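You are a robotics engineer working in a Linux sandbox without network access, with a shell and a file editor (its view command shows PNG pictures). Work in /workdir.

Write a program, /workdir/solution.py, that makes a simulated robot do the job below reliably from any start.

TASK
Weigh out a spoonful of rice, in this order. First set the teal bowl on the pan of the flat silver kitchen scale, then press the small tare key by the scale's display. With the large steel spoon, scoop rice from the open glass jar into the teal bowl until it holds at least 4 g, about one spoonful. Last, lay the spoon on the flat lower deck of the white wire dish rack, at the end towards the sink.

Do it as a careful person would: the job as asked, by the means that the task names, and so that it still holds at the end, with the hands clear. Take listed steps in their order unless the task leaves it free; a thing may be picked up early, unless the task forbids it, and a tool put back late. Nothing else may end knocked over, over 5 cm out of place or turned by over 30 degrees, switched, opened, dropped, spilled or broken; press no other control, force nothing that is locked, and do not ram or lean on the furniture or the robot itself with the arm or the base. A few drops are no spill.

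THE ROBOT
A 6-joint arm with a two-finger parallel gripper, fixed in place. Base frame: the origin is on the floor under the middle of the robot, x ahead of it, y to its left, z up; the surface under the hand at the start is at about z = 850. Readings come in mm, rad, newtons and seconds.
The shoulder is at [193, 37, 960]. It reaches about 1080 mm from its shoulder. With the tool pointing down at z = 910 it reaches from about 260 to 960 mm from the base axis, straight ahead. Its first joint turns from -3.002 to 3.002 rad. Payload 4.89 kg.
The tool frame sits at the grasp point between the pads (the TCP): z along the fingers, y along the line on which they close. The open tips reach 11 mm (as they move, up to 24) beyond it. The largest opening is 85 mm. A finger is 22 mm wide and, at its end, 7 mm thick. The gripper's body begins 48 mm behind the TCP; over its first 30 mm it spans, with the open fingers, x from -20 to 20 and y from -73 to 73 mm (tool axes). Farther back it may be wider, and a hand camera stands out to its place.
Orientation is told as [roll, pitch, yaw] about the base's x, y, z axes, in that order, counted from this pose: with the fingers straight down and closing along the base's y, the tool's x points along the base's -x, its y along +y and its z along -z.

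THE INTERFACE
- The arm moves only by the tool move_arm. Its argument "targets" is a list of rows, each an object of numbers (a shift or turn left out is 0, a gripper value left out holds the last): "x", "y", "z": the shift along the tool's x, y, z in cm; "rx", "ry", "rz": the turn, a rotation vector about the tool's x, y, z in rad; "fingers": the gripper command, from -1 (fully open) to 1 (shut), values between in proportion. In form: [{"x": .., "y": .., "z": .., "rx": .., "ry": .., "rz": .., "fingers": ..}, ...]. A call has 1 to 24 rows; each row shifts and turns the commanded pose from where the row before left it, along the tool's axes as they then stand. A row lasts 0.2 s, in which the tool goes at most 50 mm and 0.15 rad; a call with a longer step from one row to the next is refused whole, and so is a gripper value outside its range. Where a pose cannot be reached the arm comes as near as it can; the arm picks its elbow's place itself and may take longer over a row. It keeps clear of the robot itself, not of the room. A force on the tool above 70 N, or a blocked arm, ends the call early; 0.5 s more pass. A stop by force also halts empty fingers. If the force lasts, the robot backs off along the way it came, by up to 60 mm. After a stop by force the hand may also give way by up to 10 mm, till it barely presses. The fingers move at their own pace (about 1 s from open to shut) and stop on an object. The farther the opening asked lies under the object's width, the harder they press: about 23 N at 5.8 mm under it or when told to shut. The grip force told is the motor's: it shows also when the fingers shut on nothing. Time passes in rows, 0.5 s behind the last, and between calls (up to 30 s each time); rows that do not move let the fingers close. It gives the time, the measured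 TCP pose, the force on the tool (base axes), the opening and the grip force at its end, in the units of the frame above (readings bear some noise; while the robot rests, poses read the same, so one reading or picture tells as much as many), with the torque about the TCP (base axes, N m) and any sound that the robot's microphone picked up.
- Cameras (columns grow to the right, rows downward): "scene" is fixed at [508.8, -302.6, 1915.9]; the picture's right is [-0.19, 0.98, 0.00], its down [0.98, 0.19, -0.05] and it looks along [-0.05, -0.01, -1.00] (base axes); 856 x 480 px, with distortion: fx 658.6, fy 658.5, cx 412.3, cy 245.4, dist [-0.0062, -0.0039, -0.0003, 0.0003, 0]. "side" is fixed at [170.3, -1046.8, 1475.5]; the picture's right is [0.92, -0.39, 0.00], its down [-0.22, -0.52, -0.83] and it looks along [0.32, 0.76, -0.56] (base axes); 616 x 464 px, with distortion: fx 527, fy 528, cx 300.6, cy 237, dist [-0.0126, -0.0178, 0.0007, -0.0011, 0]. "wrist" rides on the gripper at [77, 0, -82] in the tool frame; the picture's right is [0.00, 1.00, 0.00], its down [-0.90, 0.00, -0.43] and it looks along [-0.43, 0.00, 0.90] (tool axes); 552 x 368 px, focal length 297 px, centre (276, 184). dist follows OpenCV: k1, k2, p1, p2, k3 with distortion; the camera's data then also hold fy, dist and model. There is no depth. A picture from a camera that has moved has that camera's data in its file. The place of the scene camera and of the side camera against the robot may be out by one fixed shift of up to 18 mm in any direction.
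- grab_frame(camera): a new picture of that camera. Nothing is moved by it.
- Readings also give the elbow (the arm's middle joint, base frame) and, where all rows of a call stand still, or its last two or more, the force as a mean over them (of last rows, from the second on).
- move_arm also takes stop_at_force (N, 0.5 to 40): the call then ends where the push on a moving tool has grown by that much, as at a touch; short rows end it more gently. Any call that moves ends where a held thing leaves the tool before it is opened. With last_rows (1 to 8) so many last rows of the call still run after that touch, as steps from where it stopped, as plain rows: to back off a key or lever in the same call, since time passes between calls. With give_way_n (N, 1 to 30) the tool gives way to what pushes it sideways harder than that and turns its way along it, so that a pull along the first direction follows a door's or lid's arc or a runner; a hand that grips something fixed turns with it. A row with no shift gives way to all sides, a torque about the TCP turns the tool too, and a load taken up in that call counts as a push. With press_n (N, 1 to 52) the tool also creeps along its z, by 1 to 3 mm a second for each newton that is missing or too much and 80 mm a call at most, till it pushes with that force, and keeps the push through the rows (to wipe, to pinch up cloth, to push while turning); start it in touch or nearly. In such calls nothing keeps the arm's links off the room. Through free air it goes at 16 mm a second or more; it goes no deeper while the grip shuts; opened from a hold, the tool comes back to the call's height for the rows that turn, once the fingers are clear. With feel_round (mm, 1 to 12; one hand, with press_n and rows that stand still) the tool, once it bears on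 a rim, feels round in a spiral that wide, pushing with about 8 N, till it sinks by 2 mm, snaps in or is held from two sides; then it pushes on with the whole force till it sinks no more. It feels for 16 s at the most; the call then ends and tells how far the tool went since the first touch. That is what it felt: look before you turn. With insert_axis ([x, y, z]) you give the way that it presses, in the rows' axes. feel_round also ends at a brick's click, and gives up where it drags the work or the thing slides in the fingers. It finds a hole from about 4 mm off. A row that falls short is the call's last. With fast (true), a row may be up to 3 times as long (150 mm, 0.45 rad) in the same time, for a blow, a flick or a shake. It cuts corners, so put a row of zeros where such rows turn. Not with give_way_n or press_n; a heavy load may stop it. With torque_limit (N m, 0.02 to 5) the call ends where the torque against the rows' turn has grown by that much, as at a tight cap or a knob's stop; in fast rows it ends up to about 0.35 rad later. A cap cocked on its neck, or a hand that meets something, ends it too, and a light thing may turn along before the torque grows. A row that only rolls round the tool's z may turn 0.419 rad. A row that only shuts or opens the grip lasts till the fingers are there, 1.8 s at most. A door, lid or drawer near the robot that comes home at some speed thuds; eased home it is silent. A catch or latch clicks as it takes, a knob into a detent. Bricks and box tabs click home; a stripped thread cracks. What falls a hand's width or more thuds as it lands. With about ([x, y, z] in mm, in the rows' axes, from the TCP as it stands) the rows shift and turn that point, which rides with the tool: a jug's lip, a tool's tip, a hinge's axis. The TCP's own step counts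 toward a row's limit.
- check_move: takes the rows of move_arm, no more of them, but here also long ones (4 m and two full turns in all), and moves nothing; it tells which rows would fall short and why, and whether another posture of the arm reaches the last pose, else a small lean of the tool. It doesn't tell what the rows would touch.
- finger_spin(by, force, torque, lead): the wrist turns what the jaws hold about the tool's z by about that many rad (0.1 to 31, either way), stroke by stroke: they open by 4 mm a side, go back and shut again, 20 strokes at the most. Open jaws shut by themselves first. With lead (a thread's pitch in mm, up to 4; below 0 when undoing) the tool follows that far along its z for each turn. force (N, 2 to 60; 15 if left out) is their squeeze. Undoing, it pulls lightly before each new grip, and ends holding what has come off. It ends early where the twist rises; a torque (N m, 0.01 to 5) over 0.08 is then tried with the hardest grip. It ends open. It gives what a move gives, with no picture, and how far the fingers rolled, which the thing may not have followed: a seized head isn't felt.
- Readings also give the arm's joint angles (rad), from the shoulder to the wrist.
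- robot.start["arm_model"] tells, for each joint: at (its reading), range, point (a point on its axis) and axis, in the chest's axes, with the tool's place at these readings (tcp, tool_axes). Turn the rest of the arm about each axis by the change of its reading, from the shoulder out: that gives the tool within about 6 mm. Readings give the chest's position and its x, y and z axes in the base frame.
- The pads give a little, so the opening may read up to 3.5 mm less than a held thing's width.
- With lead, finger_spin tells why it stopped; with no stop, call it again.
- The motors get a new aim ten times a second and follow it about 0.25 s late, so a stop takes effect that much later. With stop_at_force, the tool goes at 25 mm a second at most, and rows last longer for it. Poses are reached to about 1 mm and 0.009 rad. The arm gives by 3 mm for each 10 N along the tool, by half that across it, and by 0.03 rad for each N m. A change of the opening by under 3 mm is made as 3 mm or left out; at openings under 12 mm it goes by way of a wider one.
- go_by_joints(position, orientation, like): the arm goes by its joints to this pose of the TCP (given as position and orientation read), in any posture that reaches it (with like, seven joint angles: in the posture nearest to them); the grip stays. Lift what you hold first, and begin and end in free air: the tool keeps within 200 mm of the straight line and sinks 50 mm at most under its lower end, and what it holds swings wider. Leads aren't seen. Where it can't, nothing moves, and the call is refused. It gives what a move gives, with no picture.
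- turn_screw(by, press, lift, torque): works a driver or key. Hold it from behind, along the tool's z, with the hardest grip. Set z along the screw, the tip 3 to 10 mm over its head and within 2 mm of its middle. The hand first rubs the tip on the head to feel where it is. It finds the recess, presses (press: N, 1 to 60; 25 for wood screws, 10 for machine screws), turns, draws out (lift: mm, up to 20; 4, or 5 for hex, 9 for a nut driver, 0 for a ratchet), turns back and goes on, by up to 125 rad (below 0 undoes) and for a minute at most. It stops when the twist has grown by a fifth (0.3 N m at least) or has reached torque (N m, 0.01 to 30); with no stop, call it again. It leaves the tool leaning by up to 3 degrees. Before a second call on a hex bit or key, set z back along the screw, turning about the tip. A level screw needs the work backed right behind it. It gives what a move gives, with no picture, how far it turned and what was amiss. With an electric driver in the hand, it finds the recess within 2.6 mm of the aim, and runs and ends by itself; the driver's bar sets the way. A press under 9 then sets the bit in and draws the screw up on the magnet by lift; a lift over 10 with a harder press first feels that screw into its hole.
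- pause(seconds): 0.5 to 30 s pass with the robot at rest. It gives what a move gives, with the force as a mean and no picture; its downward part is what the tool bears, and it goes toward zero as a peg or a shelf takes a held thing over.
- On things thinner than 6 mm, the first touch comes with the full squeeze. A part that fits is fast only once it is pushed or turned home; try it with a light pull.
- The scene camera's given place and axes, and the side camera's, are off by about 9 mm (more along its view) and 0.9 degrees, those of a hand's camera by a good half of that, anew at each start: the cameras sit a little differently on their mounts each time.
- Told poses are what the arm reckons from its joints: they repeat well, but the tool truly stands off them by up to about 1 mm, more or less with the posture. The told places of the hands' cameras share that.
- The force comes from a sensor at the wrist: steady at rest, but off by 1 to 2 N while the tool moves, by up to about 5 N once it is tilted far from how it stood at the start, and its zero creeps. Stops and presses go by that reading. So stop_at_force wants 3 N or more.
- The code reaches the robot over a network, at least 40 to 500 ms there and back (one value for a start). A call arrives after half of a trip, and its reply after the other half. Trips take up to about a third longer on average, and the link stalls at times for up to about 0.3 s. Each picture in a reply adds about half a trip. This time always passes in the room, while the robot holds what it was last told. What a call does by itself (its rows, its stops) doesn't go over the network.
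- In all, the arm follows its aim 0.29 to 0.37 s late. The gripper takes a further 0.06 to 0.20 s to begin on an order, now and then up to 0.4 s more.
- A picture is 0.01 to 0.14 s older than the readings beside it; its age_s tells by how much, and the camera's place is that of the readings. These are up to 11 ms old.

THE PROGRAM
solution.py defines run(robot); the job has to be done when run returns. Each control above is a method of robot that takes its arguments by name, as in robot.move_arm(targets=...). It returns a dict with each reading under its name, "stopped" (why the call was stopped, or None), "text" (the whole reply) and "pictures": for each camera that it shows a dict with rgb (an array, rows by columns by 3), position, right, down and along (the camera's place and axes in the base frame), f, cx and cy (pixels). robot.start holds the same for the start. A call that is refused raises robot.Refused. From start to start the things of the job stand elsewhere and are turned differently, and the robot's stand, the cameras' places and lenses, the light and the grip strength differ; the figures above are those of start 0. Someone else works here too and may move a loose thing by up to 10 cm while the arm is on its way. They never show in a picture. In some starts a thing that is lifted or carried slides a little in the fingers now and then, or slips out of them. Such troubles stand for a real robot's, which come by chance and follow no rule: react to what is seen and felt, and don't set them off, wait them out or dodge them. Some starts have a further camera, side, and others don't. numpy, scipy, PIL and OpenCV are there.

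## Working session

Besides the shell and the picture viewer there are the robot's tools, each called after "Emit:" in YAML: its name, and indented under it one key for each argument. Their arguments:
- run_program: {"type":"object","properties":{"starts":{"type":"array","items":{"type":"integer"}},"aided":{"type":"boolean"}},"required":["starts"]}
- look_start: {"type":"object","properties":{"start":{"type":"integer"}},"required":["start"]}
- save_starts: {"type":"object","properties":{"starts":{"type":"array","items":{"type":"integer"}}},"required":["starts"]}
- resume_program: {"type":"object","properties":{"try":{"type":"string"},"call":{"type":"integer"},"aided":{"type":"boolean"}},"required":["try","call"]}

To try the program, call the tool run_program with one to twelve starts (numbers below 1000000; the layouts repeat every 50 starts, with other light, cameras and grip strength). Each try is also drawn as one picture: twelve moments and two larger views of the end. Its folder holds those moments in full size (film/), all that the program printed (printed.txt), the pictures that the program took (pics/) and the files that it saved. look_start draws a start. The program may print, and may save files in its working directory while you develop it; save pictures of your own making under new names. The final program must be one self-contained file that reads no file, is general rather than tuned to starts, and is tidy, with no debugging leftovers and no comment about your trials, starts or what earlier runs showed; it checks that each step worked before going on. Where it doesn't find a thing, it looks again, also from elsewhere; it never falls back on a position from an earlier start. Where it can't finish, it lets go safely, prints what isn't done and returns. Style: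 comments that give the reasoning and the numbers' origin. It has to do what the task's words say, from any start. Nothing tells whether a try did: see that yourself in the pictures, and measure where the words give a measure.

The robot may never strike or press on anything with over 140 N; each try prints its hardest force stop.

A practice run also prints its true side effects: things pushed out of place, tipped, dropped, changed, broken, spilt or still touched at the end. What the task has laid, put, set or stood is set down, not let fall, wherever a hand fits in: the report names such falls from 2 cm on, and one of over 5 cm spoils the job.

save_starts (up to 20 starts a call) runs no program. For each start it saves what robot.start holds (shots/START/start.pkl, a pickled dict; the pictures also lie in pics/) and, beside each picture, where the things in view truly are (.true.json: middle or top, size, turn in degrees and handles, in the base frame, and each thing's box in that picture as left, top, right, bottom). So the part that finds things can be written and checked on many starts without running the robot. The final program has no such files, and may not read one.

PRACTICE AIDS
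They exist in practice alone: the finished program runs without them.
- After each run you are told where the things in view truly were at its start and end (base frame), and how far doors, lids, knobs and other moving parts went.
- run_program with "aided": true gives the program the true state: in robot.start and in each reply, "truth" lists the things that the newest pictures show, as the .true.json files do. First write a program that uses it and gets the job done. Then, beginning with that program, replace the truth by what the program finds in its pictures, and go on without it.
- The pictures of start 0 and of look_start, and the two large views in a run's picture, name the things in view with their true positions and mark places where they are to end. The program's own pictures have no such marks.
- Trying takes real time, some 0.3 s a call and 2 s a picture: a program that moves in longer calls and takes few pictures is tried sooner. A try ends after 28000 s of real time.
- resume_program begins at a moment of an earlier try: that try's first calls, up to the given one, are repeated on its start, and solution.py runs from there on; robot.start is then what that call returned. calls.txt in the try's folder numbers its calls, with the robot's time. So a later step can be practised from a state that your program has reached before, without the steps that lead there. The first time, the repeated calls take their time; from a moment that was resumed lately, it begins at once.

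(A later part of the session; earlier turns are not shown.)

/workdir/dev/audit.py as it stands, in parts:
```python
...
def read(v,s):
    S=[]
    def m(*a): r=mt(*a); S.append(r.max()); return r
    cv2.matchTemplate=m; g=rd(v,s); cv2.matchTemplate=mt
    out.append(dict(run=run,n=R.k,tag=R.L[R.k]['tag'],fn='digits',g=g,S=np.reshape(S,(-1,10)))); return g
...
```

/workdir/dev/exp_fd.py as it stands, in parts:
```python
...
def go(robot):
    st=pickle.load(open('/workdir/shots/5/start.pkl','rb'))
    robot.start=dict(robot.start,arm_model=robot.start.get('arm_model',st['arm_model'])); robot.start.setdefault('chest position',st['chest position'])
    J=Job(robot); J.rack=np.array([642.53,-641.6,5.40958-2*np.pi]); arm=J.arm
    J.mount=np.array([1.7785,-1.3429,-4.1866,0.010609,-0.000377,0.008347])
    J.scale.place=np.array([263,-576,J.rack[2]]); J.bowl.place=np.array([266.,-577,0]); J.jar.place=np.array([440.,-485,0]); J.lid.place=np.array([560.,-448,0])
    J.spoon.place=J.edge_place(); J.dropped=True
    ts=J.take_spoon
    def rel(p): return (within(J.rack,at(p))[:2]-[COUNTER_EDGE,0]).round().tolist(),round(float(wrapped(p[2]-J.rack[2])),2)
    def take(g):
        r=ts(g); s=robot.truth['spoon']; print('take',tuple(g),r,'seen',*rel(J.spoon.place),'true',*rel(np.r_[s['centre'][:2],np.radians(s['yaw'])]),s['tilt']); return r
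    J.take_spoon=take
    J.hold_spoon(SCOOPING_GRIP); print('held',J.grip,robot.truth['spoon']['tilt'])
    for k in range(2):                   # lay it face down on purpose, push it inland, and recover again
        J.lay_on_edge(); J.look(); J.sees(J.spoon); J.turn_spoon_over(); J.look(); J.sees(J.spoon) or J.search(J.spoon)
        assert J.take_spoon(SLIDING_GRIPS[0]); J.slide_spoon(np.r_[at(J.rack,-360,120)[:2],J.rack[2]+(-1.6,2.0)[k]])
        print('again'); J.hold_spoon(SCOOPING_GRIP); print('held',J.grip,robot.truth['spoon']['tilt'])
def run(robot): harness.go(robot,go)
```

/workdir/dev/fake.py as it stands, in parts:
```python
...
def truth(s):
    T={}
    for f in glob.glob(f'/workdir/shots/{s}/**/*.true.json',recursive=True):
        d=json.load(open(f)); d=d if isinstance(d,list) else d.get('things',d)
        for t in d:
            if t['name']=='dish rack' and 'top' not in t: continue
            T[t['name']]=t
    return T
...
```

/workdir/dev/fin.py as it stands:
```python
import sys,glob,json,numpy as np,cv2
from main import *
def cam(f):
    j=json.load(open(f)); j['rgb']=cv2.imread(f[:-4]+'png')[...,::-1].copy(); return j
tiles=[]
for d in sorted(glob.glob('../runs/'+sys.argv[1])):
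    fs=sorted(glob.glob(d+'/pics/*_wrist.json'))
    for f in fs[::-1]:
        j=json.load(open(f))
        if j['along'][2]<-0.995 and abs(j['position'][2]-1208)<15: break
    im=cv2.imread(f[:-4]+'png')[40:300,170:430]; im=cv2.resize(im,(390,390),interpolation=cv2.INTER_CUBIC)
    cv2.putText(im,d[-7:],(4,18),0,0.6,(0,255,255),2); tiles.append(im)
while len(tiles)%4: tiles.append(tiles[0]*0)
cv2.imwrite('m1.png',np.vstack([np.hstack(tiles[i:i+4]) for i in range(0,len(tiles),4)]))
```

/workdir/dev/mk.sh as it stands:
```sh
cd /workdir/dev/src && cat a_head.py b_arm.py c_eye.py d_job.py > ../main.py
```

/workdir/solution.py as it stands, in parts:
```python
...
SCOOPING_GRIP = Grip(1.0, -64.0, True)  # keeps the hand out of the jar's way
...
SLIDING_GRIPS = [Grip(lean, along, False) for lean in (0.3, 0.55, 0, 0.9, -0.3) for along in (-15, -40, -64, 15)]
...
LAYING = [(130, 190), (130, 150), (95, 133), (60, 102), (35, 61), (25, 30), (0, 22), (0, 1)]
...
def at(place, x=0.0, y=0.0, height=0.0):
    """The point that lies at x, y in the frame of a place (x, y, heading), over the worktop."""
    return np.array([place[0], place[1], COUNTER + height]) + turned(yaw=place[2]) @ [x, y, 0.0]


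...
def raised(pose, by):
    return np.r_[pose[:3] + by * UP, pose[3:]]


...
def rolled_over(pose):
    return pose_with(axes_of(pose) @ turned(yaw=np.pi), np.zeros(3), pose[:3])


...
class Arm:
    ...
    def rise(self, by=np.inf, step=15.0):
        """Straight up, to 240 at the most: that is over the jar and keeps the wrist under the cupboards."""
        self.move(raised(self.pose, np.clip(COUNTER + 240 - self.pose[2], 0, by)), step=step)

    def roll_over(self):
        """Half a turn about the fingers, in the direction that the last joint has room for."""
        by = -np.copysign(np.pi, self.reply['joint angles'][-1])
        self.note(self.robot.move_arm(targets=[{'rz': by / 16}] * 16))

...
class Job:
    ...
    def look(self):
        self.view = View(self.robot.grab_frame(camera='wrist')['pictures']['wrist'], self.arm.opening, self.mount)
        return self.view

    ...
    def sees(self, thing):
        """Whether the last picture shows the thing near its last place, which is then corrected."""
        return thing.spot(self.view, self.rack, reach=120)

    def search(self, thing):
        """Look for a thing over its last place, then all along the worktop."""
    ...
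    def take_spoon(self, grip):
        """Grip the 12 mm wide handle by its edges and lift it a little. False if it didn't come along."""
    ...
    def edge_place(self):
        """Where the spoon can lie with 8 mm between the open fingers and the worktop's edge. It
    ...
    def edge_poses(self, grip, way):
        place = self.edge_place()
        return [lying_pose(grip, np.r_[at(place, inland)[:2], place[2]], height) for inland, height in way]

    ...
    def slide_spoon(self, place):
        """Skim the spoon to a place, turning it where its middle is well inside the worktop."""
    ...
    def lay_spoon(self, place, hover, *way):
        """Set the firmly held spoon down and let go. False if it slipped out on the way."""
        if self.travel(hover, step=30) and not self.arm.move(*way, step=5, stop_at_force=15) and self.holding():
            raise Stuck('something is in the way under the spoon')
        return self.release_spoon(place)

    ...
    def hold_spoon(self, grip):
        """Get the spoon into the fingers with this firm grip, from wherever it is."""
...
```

```bash
cd /workdir/dev && cat src/c_eye.py
```

```text
# ---------------------------------------------------------------- outlines

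# Differences of logarithms don't depend on a camera's gain or colour cast. These weigh the
# logarithms of red, green and blue so that a faint but clear edge comes to about 1.
LIGHT = np.array([1.5, 1.5, 1.5])
WARM = np.array([7.0, 0.0, -7.0])       # wood against steel
GREEN = np.array([-12.0, 24.0, -12.0])  # the display against steel
TEAL = np.array([-7.0, 7.0, 0.0])       # the bowl's rim against wood and white
YELLOW = np.array([-2.0, 9.0, -7.0])    # the jar's ring against wood and rice
ANY = np.zeros(3)                       # steel mirrors whatever is around it


def outline(corners, count, colour):
    """Evenly spread probes on a line through corners (x, y, z). Each holds its place, the line's
    direction, and the colour that grows towards its left (the inside, going anticlockwise)."""
    corners = np.asarray(corners, float)
    run = np.r_[0, np.cumsum(np.linalg.norm(np.diff(corners, axis=0), axis=1))]
    marks = (np.arange(count) + 0.5) * run[-1] / count
    points, ahead = (np.array([np.interp(m, run, c) for c in corners.T]).T for m in (marks, marks + 0.01))
    return np.c_[points, (ahead - points) / 0.01, np.tile(colour, (count, 1))]


def oval(x, y, z, long, wide, start=0.0, end=2 * np.pi):
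    return [(x + long * np.cos(a), y + wide * np.sin(a), z) for a in np.linspace(start, end, 60)]


def oblong(x, y, z, long, wide, corner=0.1):
    corners = [p for k, (i, j) in enumerate(((1, 1), (-1, 1), (-1, -1), (1, -1))) for p in oval(
        x + i * (long - corner), y + j * (wide - corner), z, corner, corner, k * np.pi / 2, (k + 1) * np.pi / 2)]
    return corners + corners[:1]


def colourless(parts):
    return [np.c_[part[:, :6], 0 * part[:, 6:]] for part in parts]


def ring(height, inner, outer, colour):
    return [outline(oval(0, 0, height, r, r), 48, c) for r, c in ((inner, -colour), (outer, colour))]


def wire(start, end, count, radius):
    """Probes on both edges of a level white wire."""
    (x, y, _), (u, v, _) = start, end
    side = radius * np.array([v - y, x - u, 0]) / np.hypot(u - x, v - y)
    return np.vstack([outline([start + side, end + side], count, 2 * LIGHT),
                      outline([end - side, start - side], count, 2 * LIGHT)])


def spoon_parts(rim, neck):
    """The spoon's bowl and the two sides of its handle, with its rim and neck at these heights."""
    side = np.array([(39, 4.4, neck), (25, 3.1, neck), (-94.7, 7, 3), (-94.7, 0, 3)])
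    return [outline(oval(67.2, 0, rim, 28.2, 20.1, -2.9, 2.9), 44, -WARM),
            outline(side, 30, -WARM), outline(side[::-1] * (1, -1, 1), 30, -WARM)]


# The things as they look, part by part; the sizes are those that suit many pictures best.
SCALE = [outline(oblong(-17.6, 0, 16.5, 110.3, 85.5, 20), 60, -WARM),
         outline(oblong(*DISPLAY_AT, 18.6, 12.4, 30), 40, GREEN),
         outline(oval(*KEY_AT, 19, 9, 9), 20, -LIGHT)]
BOWL = ring(57.8, 64.3, 68.5, TEAL)
JAR = ring(132, 34.1, 38.4, YELLOW)
SPOON, SPOON_FACE_DOWN = spoon_parts(rim=7, neck=3), spoon_parts(rim=1, neck=5)
NECK = [outline([(-5, 2.9 * side, 3), (22, 2.2 * side, 3)], 15, ANY) for side in (-1, 1)]
HANDLE_END = outline([(-94, 4, 3), (-94, -4, 3)], 10, ANY)
HANDLE_SCORE = 0.23                     # in front of the rack the handle gets about 0.4, bare wires 0.15
LID = [outline(oval(0, 0, 15, 38, 38), 48, YELLOW)]
RACK = [np.vstack([wire((x, -200, 51), (x, 95, 51), 4, 2.7) for x in 86.4 - 22.7 * np.arange(9)]),    # deck
        np.vstack([wire((-110, y, 48), (60, y, 48), 10, 2.5) for y in (-0.6, -200.5)]),     # its cross wires
        wire((-139.6, -300, 152), (-139.6, 95, 152), 16, 3.2),                              # the rim's front
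        wire((-120, 114.7, 152), (190, 114.7, 152), 24, 3.2)]                               # and its side

# The display's digits, from close-up pictures; a character is 1.45 mm square.
DIGITS = np.float32([[' .+#'.find(ink) for ink in row[1:]] for row in '''\
|   .    |        |   ..   |   ..   |        |        |    .   |        |   ..   |   ..   |
| .###+. |  +##.  | +####. | +####. |   .##+ |.###### | .+###. |+######.| +####. | .###+. |
| ##..#+ | +###.  |.##.+## |.#+.+## |   +##+ |.#+.... | +#+.## |.....##.|.#+..## |.##..#+ |
|.#+  +#.|.+ +#.  |.+.  ##.|.+.  +#.|  .#+#+ |.#+     |.#+  .  |    .#+ |+#+  ##.|.#.  +#.|
|.#.  +#.|   +#.  |    .## |    .#+ |  ++.#+ |.#++++  |+#....  |    +#. |.#+ .#+ |.#.  +#.|
|+#.  +#.|   +#.  |   .+#. |  .##+  | ++ .#+ |.#####+ |+#####+ |   .#+  | .###+. |.#+ .+#.|
|+#.  +#.|   +#.  |  .##+  |  .++#+ |.#. .#+ |...  +#.|+#+  +#.|   ##   |.#+..#+ | +#####.|
|.#.  +#.|   +#.  | .##.   |     +#.|+#+++#+.|     +#+|.#.  +#.|  .#+   |+#.  +#.|  .. +#.|
|.#+  +# |   +#.  |.##.    |++.  +#.|++++###+|.+.  +#.|.#+  +#.|  +#.   |+#.  +#.| ..  +#.|
| +#++#+ | ..##+..|+##++++.|.##++##.|    .#+ |.#+++#+ | +#++## |  +#.   |.#+..##.|.##++#+ |
|  +##+  |.+#####+|+######.| .+##+. |    .#+ | .+##+. |  +##+. |  ++.   | .+##+. | .+##+  |
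|        |        |        |        |        |        |        |        |        |        |'''.split('\n')
]).reshape(12, 10, 9)[..., :8].swapaxes(0, 1)


# ---------------------------------------------------------------- seeing

class View:
    """A picture of the wrist camera."""

    def __init__(self, picture, opening, mount):
        self.rgb, self.opening = picture['rgb'], opening
        self.lens = np.array([(picture['f'], 0, picture['cx']), (0, picture['f'], picture['cy']), (0, 0, 1)])
        self.told = np.array(picture['position']), np.array([picture[k] for k in ('right', 'down', 'along')]).T
        self.remount(mount)

    def remount(self, mount):
        """Correct the camera's told place by a shift and a turn along its own axes."""
        self.position = self.told[0] + self.told[1] @ mount[:3]
        self.axes = self.told[1] @ Rotation.from_rotvec(mount[3:]).as_matrix()
        tool_axes = self.told[1] @ CAMERA_AXES.T
        self.tool = self.told[0] - tool_axes @ CAMERA_AT, tool_axes
        self.blurred = {}
        hidden = np.zeros(self.rgb.shape[:2], np.uint8)
        half = self.opening / 2
        for side in (-1, 1):            # each finger, and the links behind it
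            for ends in ([(12, half - 1, half + 9, 26 - half / 4), (14, half - 1, half + 18, -30)],
                         [(20, half + 2, half + 27, -18 - half / 4), (22, half / 2, 78, -55)]):
                corners = [(i * x, side * y, z) for x, *ys, z in ends for y in ys for i in (-1, 1)]
                pixels = self.pixels(self.tool[0] + corners @ tool_axes.T)
                cv2.fillConvexPoly(hidden, cv2.convexHull(pixels.round().astype(np.int32)), 1)
        self.hidden = hidden > 0

    def without_floor(self, rack):
        """The same picture with all beyond the worktop's edge hidden."""
        inwards = np.cross(at(rack, COUNTER_EDGE) - self.position, towards(rack[2] + np.pi / 2))
        a, b, c = inwards @ self.axes @ np.linalg.inv(self.lens)
        rows, columns = np.indices(self.hidden.shape)
        view = copy.copy(self)
        view.hidden, view.blurred = self.hidden | (a * columns + b * rows + c < 0), {}
        return view

    def pixels(self, points):
        rays = (points - self.position) @ self.axes @ self.lens.T
        return rays[..., :2] / rays[..., 2:]

    def colours(self, blur):
        """The logarithms of the colours, NaN where the hand hides the view."""
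        if blur not in self.blurred:
            self.blurred[blur] = cv2.GaussianBlur(np.log(self.rgb.astype(np.float32) + 8), (0, 0), blur)
            self.blurred[blur][self.hidden] = np.nan
        return self.blurred[blur]

    def votes(self, shape, trials, blur, plane):
        """How well each probe of a shape meets its edge, from -1 to 1, for each trial. A trial is
        a place (x, y, heading) in a plane (origin, axes), a height and a slope along the shape."""
        x, y, heading, lift, slope = np.float32(trials).T[..., None]
        cos, sin = np.cos(heading), np.sin(heading)
        matrix = np.float32(self.lens @ self.axes.T @ np.c_[plane[1], plane[0] - self.position])

        def seen(points, whole):
            a, b, c = np.float32(points).T
            spot = cos * a - sin * b + whole * x, sin * a + cos * b + whole * y, c + slope * a + whole * lift
            return np.array([m[0] * spot[0] + m[1] * spot[1] + m[2] * spot[2] + whole * m[3] for m in matrix])

        rays, along = seen(shape[:, :3], 1), seen(shape[:, 3:6], 0)
        middle = rays[:2] / np.maximum(rays[2], 1)
        along = along[:2] - middle * along[2]
        along *= 1.5 * blur / (np.hypot(*along) + 1e-6)
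        across = np.array([along[1], -along[0]])

        def change(way):
            ahead, behind = (cv2.remap(self.colours(blur), *(middle + s * way), cv2.INTER_LINEAR,
                                       borderValue=(np.nan,) * 3) for s in (1, -1))
            return ahead - behind

        if shape[:, 6:].any():
            return bounded(np.einsum('tpc,pc->tp', change(across), np.float32(shape[:, 6:])))
        # With no colour given any edge will do, but not a speckle that changes along it as well.
        edge, speckle = (np.linalg.norm(change(way) @ np.float32([2 * LIGHT, WARM]).T, axis=2)
                         for way in (across, along))
        return (edge - speckle) / (1 + edge + speckle)


def bounded(step):
    return step / (1 + np.abs(step))


WORKTOP = COUNTER * UP, np.eye(3)


def grid(*values):
    """Trials with all combinations of these values; those left out are 0."""
    columns = np.meshgrid(*map(np.float32, values + (0,) * (5 - len(values))), indexing='ij')
    return np.stack(columns, axis=-1).reshape(-1, 5)


def around(middle, reach, step):
    return middle + np.arange(-reach, reach + step / 2, step)


def fit(views, parts, trials, steps, blur, plane=WORKTOP, doubts=(0, 0, 0, 0, 0)):
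    """The trial that suits the pictures best, refined; its mean vote and that of its weakest part."""
    shape = np.vstack(parts)

    def score(trials, blur, probes=shape, share=0.6):
        """Probes out of sight count against a trial only once less than a share is in sight."""
        scores = []
        for first in range(0, len(trials), 2000):
            votes = np.hstack([view.votes(probes, trials[first:first + 2000], blur, plane) for view in views])
            seen = np.isfinite(votes)
            scores.append(np.sum(votes, axis=1, where=seen) / np.maximum(seen.sum(axis=1), share * seen.shape[1]))
        return np.concatenate(scores) - np.square(trials) @ doubts

    if len(trials) > 20000:
        trials = trials[np.argsort(-score(trials, blur, shape[::7]))[:20000]]
    best = trials[np.argsort(-score(trials, blur))[:30]]
    random = np.random.default_rng(0)
    for k in range(14):                 # each of the best climbs by ever smaller steps
        cloud = best[:, None] + 0.6 * 0.85 ** k * np.multiply(steps, random.normal(size=(len(best), 16, 5)))
        cloud[:, 0] = best
        scores = score(cloud.reshape(-1, 5), blur if k < 4 else 1.0).reshape(len(best), -1)
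        best = cloud[np.arange(len(best)), scores.argmax(axis=1)]
    best = best[scores.max(axis=1).argmax()]
    ways = np.diag(steps)[np.nonzero(steps)]
    best += minimize(lambda shift: -score([best + shift @ ways], 1.0)[0], np.zeros(len(ways)), method='Nelder-Mead',
                     options={'initial_simplex': 0.2 * np.eye(len(ways) + 1, len(ways)), 'xatol': 0.01}).x @ ways
    return best, score([best], 1.0)[0], min(score([best], 1.0, part, 0.4)[0] for part in parts)


def calibrated(views):
    """The camera's true seat: the shift and turn that make the rays to the same speck of wood,
    tile or rice from different views meet."""
    specks = []
    for view in views:
        grey = cv2.createCLAHE(3, (6, 4)).apply(cv2.cvtColor(view.rgb, cv2.COLOR_RGB2GRAY))
        free = cv2.erode(np.uint8(~view.hidden), np.ones((31, 31), np.uint8))
        points, looks = cv2.SIFT_create(contrastThreshold=0.02).detectAndCompute(grey, free)
        rays = np.array([(*point.pt, 1) for point in points]) @ np.linalg.inv(view.lens).T
        specks.append((rays / np.linalg.norm(rays, axis=1)[:, None], looks))
    pairs = [(i, j, specks[i][0][m.queryIdx], specks[j][0][m.trainIdx])
             for i, j in itertools.combinations(range(len(views)), 2)
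             for m, runner_up in cv2.BFMatcher().knnMatch(specks[i][1], specks[j][1], k=2)
             if m.distance < 0.8 * runner_up.distance]
    first, second, rays_first, rays_second = map(np.array, zip(*pairs))
    places, axes = (np.array(told) for told in zip(*(view.told for view in views)))

    def misses(mount):
        """By how many pixels the rays of each pair miss each other, and if they meet in the room."""
        true_axes, true_places = axes @ Rotation.from_rotvec(mount[3:]).as_matrix(), places + axes @ mount[:3]
        a = np.einsum('nij,nj->ni', true_axes[first], rays_first)
        b = np.einsum('nij,nj->ni', true_axes[second], rays_second)
        normal, base = np.cross(a, b), true_places[second] - true_places[first]
        square = np.sum(normal ** 2, axis=1)
        depths = np.array([np.sum(np.cross(base, ray) * normal, axis=1) / square for ray in (b, a)])
        miss = np.sum(base * normal, axis=1) / np.sqrt(square) / np.hypot(*depths) * views[0].lens[0, 0]
        return miss, np.all((100 < depths) & (depths < 2000), axis=0) & (square > 0.003)

    mount = np.zeros(6)
    miss, sound = misses(mount)
    sound &= np.abs(miss) < 12
    usual = np.repeat([10, 0.015], 3)   # about twice the errors that the description gives
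    for tolerance in (3, 1, 0.4):
        mount = least_squares(lambda m: np.r_[misses(m)[0][sound], 0.3 * m / usual], mount,
                              loss='cauchy', f_scale=tolerance, x_scale=usual).x
    if np.sum(np.abs(misses(mount)[0][sound]) < 1) < 60:
        raise Stuck('the pictures have too little in common')
    return mount


class Thing:
    """Something loose on the worktop, and the place (x, y, heading) where it was last seen.
    The least score lies between those of the thing itself and of anything else in the room."""

    def __init__(self, name, parts, least_score, turns=False, juts=False, heights=(0.0,)):
        self.name, self.parts, self.least_score = name, parts, least_score
        self.turns, self.juts, self.heights = turns, juts, heights
        self.place = None

    def spot(self, view, rack=None, reach=np.inf, slack=0.0):
        """Find it within some reach of its last place. Slack lets its height be a little off."""
        if self.juts:                   # over the worktop's edge, steel hardly shows against the grey tiles
            view = view.without_floor(rack)
        blur = 2.5 if self.turns else 1.5
        rows, columns = view.hidden.shape
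        pixels = grid(np.arange(-40, columns + 40, 1.7 * blur), np.arange(-40, rows + 40, 1.7 * blur), 1)[:, :3]
        rays = pixels @ np.linalg.inv(view.lens).T @ view.axes.T
        rays = rays[rays[:, 2] < -0.3]
        trials = []
        for height in self.heights:
            depths = (COUNTER + height + self.parts[0][0, 2] - view.position[2]) / rays[:, 2:]
            spots = view.position + depths * rays
            if self.place is not None:
                spots = spots[np.hypot(*(spots[:, :2] - self.place[:2]).T) < reach]
            if rack is not None and not height:     # door handles and the rack's feet look like spoons
                x, y, _ = within(rack, spots).T
                spots = spots[(x > COUNTER_EDGE - BALANCE) & ((x < -170) | (np.abs(y + 100) > 240))]
            trials.append(np.c_[spots[:, :2], np.tile((0, height, 0), (len(spots), 1))])
        trials = np.float32(np.vstack(trials))
        if not len(trials):
            return False
        if self.turns:
            trials = (trials[:, None] + grid(0, 0, np.arange(64) * np.pi / 32)).reshape(-1, 5)
        step = 1.7 * blur * np.median(depths) / view.lens[0, 0]
        found, mean, weakest = fit([view], self.parts, trials, (step, step, 0.08 * self.turns, slack, 0), blur)
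        # Just where it was before, less will do: a part may be out of sight, or mirror the wood around it.
        unmoved = self.place is not None and apart(found, self.place) < SAME_PLACE
        # On the brink a whole part may be over the floor. The rest then scores 0.5 and more, other things there 0.45.
        on_brink = self.juts and within(rack, at(found))[0] < COUNTER_EDGE + 60 and mean > 0.48
        if (1.7 * mean if unmoved else weakest) < self.least_score and not on_brink:
            return False
        self.place = np.array(found[:3], float)
        return True


def find_in_hand(view, grip):
    """The grip as it is now, or None: the spoon may slide out a little, and pivot between the pads.
    In plain view its weakest part scores 0.2 and more."""
    tcp, tool_axes = view.tool
    origin, axes = (tool_axes @ part for part in seat_of(grip))
    if grip == RACK_GRIP:               # the spoon's bowl is out of the picture, unless it has swung far down
        score = fit([view], NECK, grid(0, around(0, 2, 0.2)), (0, 0.2, 0, 0, 0), 1.5, (tcp + origin, axes))[1]
        return grip if score > HANDLE_SCORE else None
    # Going back along the smooth handle, the first edge is its end; later ones lie behind it.
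    slides = np.arange(14, -4, -0.25)
    votes = view.votes(HANDLE_END, grid(slides), 1.0, (tcp + origin, axes)).mean(axis=1)
    peaks = (votes[:-1] > 0.25) & (votes[:-1] > votes[1:])
    along = grip.along - (slides[peaks.argmax()] if peaks.any() else 0)
    on_edge = turned(roll=np.pi / 2)    # this makes the pads' plane that of the trials
    parts = [np.c_[(part[:, :3] - (along, 0, 0)) @ on_edge, part[:, 3:6] @ on_edge, part[:, 6:]]
             for part in colourless([SPOON[0], np.vstack(SPOON[1:])])]
    trials = grid(0, 0, around(0, 0.4, 0.004), (-1, 0, 1))
    found, _, score = fit([view], parts, trials, (0, 0, 0.004, 0.5, 0.005), 1.5,
                          (tcp + origin + grip.along * axes[:, 0], axes @ on_edge), doubts=(0, 0, 0.2, 0.005, 50))
    return grip._replace(lean=grip.lean - float(found[2]), along=along) if score > 0.15 else None


def face_down(view, place):
    """Seen from the side, the spoon's rim stands over the line of its handle, or lies under it."""
    trials = grid(around(place[0], 12, 1.5), around(place[1], 12, 1.5), around(place[2], 0.12, 0.02))
    up, down = (fit([view], parts, trials, (1, 1, 0.02, 0, 0), 1.5)[1] for parts in (SPOON, SPOON_FACE_DOWN))
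    return down > max(up, 0.3)


def handle_on_deck(view, place):
    """Whether the spoon's handle lies on the rack's deck near a place."""
    trials = grid(around(0, 15, 5), around(0, 15, 0.7), around(0, 0.2, 0.01))
    deck = at(place, height=DECK_HEIGHT), turned(yaw=place[2])
    return fit([view], colourless(SPOON[1:]), trials, (3, 1, 0.01, 0, 0), 1.5, deck)[1] > HANDLE_SCORE


def read_display(view, scale):
    """The grams shown, or None. The text is centred: digits 11.6 mm apart, then ' g', as wide as
    1.6 digits. Three digits are set 5 % smaller. A digit matches by about 0.9, or 0.8 with a stray
    grain on it; with a wrong count of digits the match is 0.5."""
    trials = grid(around(scale[0], 8, 1), around(scale[1], 8, 1), scale[2])
    scale = fit([view], SCALE[1:], trials, (1, 1, 0.005, 0, 0), 1.5)[0]
    patterns = [cv2.resize(digit, None, fx=3, fy=3, interpolation=cv2.INTER_CUBIC) for digit in DIGITS]
    rows, columns = np.mgrid[-20:20, -15:15] * 1.45 / 3 + 0.24          # with some play all round
    for count, size in ((3, 0.95), (2, 1.0), (1, 1.0)):
        likeness = []
        for k in range(count):
            up, right = 2 - rows, columns + 11.6 * (k + 0.5 - (count + 1.6) / 2)
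            cell = at(scale, *DISPLAY_AT, 18.6) + size * np.dstack([up, -right, 0 * up]) @ turned(yaw=scale[2]).T
            ink = -np.float32(cv2.remap(view.rgb[..., 1], np.float32(view.pixels(cell)), None, cv2.INTER_CUBIC))
            likeness.append([cv2.matchTemplate(ink, pattern, cv2.TM_CCOEFF_NORMED).max() for pattern in patterns])
        if np.max(likeness, axis=1).min() > 0.77:
            return int(''.join(map(str, np.argmax(likeness, axis=1))))
    return None
```

```bash
cd /workdir/dev && python3 - <<'E'
s=open('exp_fd.py').read()
i=s.index("    for k in range(2):")
j=s.index("def run(robot)")
s=s[:i]+'''    for k in range(3):                   # lay it face down on purpose, push it inland, and recover again
        arm.roll_over()
        way=[raised(rolled_over(p),6) for p in J.edge_poses(SCOOPING_GRIP,LAYING)]
        J.lay_spoon(J.edge_place(),*way); arm.rise(90); arm.roll_over()
        J.look(); J.sees(J.spoon) or J.search(J.spoon); print('made',robot.truth['spoon']['tilt'])
        if k:
            for _ in range(3):
                if J.take_spoon(SLIDING_GRIPS[0]): break
                J.look(); J.sees(J.spoon) or J.search(J.spoon)
            J.slide_spoon(np.r_[at(J.rack,-360,120)[:2],J.rack[2]+(0,-1.6,2.0)[k]])
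        print('again'); J.hold_spoon(SCOOPING_GRIP); print('held',J.grip,robot.truth['spoon']['tilt'])
'''+s[j:]
open('exp_fd.py','w').write(s)
E
cp exp_fd.py ../solution.py; cat harness.py | head -50
```

```text
"""Development wrapper: logs every call with the truth and the pictures."""
import pickle,cv2,numpy as np,inspect,time,traceback
class Spy:
    def __init__(s,robot):
        s.r=robot; s.start=robot.start; s.Refused=robot.Refused; s.log=[]; s.truth={}; s.clicked=False; s.n=0
        s.rec('start',{},robot.start)
    def rec(s,name,kw,r):
        for t in r.get('truth') or []: s.truth[t['name']+(' body' if t['name']=='dish rack' and 'top' not in t else '')]=t
        if r.get('heard') and 'click' in str(r['heard']): s.clicked=True
        tag='/'.join(f.function for f in inspect.stack()[::-1] if f.filename.endswith(('main.py','solution.py','main_019.py','exp_deep.py')) and f.function not in('run','<listcomp>','<lambda>'))
        e={k:v for k,v in r.items() if k not in('pictures','truth','text','arm_model')}
        e.update(n=s.n,name=name,tag=tag,truth={k:v for k,v in s.truth.items() if k in('bowl','spoon','rice jar','kitchen scale pan','dish rack','dish rack body','lid','kitchen scale tare button')},fresh=[t['name'] for t in r.get('truth') or []],rows=len(kw.get('targets',())),opt={k:v for k,v in kw.items() if k!='targets'})
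        c=(r.get('pictures') or {}).get('wrist')
        if c is not None and name!='move_arm': e['cam']=dict({k:v for k,v in c.items() if k!='rgb'},png=cv2.imencode('.png',c['rgb'])[1].tobytes())
        s.log.append(e); s.n+=1
        if r.get('heard') and 'click' not in str(r['heard']): print('HEARD',r['heard'],tag,e['n'])
        if r.get('stopped') and 'stop_at_force' not in kw: print('STOP',e['n'],tag,str(r['stopped'])[:150])
        for k in r:
            if 'leant' in k or 'out of reach' in k: print('NOTE',e['n'],tag,k,str(r[k])[-60:])
    def __getattr__(s,name):
        def f(**kw):
            r=getattr(s.r,name)(**kw); s.rec(name,kw,r); return r
        return f
    def save(s): pickle.dump(s.log,open('log.pkl','wb'))
def go(robot,run):
    s=Spy(robot); t=time.time()
    try: run(s)
    except Exception: print(traceback.format_exc()[-160:])
    s.save(); print('calls',s.n,'pics',sum('cam' in e for e in s.log),'t',s.log[-1].get('time_s'),'real',round(time.time()-t))
def load(f):
    L=pickle.load(open(f,'rb'))
    for e in L:
        if 'cam' in e: e['cam']['rgb']=cv2.imdecode(np.frombuffer(e['cam'].pop('png'),np.uint8),1)
    return L
```

Emit:
resume_program:
  try: "065_start205"
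  call: 103
  aided: true

```text
start 205: the program ran to its end; ended at 641 s after 239 calls; force stops 0; side effects: spoon is still touched; picture: runs/079_start205/film.png
truly, at the start (base frame, mm): bowl middle [704.0, -119.0, 880.0], turned -123.0 degrees; kitchen scale pan top [263.0, -576.0, 868.0], turned -140.0 degrees; kitchen scale tare button middle [155.0, -532.0, 869.0], slid to -0.0 (shut 0.0, open 2.0); spoon middle [477.0, -270.0, 853.0], turned -140.0 degrees; rice jar middle [440.0, -485.0, 924.0], turned -162.0 degrees; dish rack top [643.0, -643.0, 901.0], turned -140.0 degrees; kitchen scale middle [252.0, -562.0, 859.0], turned -140.0 degrees; hob power key middle [142.0, -662.0, 856.0], slid to -0.0 (shut 0.0, open 2.0); back ring key middle [100.0, -697.0, 856.0], slid to -0.0 (shut 0.0, open 2.0)
truly, at the end (base frame, mm): bowl middle [266.0, -577.0, 898.0], turned -127.0 degrees; kitchen scale pan top [263.0, -576.0, 868.0], turned -140.0 degrees; kitchen scale tare button middle [155.0, -532.0, 869.0], slid to -0.0 (shut 0.0, open 2.0); spoon middle [549.0, -250.0, 1043.0], turned -96.0 degrees; rice jar middle [440.0, -485.0, 924.0], turned -162.0 degrees; dish rack top [643.0, -643.0, 901.0], turned -140.0 degrees; lid middle [560.0, -448.0, 858.0], turned 130.0 degrees
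truly, parts that move: kitchen scale tare button slides from 0 (shut) to 2 (open) mm: -0 at the start, -0 to -0 on the way, -0 at the end; hob power key slides from 0 (shut) to 2 (open) mm: -0 at the start, -0 to -0 on the way, -0 at the end; back ring key slides from 0 (shut) to 2 (open) mm: -0 at the start, -0 to -0 on the way, -0 at the end; left sink cupboard door turns from 0 (shut) to 88 (open) degrees: 0 at the start, 0 to 0 on the way, 0 at the end
take (1.0, -64.0, True) True seen [28.0, 234.0] -0.49 true [28.0, 233.0] -0.49 0
held Grip(lean=0.9880576465990406, along=np.float64(-62.5), firm=True) 0
made 178
again
take (1.0, -64.0, True) True seen [21.0, 239.0] -0.5 true [21.0, 239.0] -0.49 178
take (1.0, -64.0, True) True seen [22.0, 239.0] -0.5 true [23.0, 238.0] -0.51 0
held Grip(lean=1.0727982191960537, along=np.float64(-64.25), firm=True) 4
made 178
take (0.3, -15, False) True seen [24.0, 238.0] -0.53 true [22.0, 239.0] -0.51 178
STOP 83 go/slide_spoon/move stopped in row 18: the held thing left the tool; the commanded pose is now the measured one
The spoon slipped out with the hand 31 mm high.
again
take (0.3, -15, False) False seen [68.0, 122.0] -1.59 true [68.0, 117.0] -1.59 179
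take (0.3, -15, False) True seen [67.0, 115.0] -1.6 true [68.0, 117.0] -1.59 179
take (0.3, -15, False) True seen [47.0, 223.0] -0.53 true [45.0, 223.0] -0.52 179
take (1.0, -64.0, True) True seen [33.0, 232.0] -0.49 true [31.0, 231.0] -0.49 178
take (1.0, -64.0, True) True seen [21.0, 238.0] -0.5 true [22.0, 238.0] -0.51 0
held Grip(lean=0.9956690476697874, along=np.float64(-63.0), firm=True) 0
made 178
take (0.3, -15, False) True seen [25.0, 237.0] -0.51 true [22.0, 238.0] -0.51 178
again
take (0.3, -15, False) True seen [88.0, 126.0] 2.0 true [89.0, 121.0] 1.99 179
take (1.0, -64.0, True) True seen [24.0, 237.0] -0.49 true [24.0, 237.0] -0.49 178
take (1.0, -64.0, True) True seen [23.0, 238.0] -0.5 true [23.0, 237.0] -0.51 0
held Grip(lean=0.9907251960132423, along=np.float64(-63.0), firm=True) 1
calls 240 pics 55 t None real 1086
```

```bash
cd /workdir/dev && sh mk.sh && cp main.py ../solution.py && python3 -m pyflakes ../solution.py; python3 -c "import ast;ast.parse(open('/workdir/solution.py').read())"; grep -n "open(\|import " ../solution.py; python3 fin.py '065_*'
```

```text
7:import copy
8:import itertools
9:from collections import namedtuple
11:import cv2
12:import numpy as np
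13:from scipy.optimize import least_squares, minimize
14:from scipy.spatial.transform import Rotation
python3.13: No module named pyflakes
```

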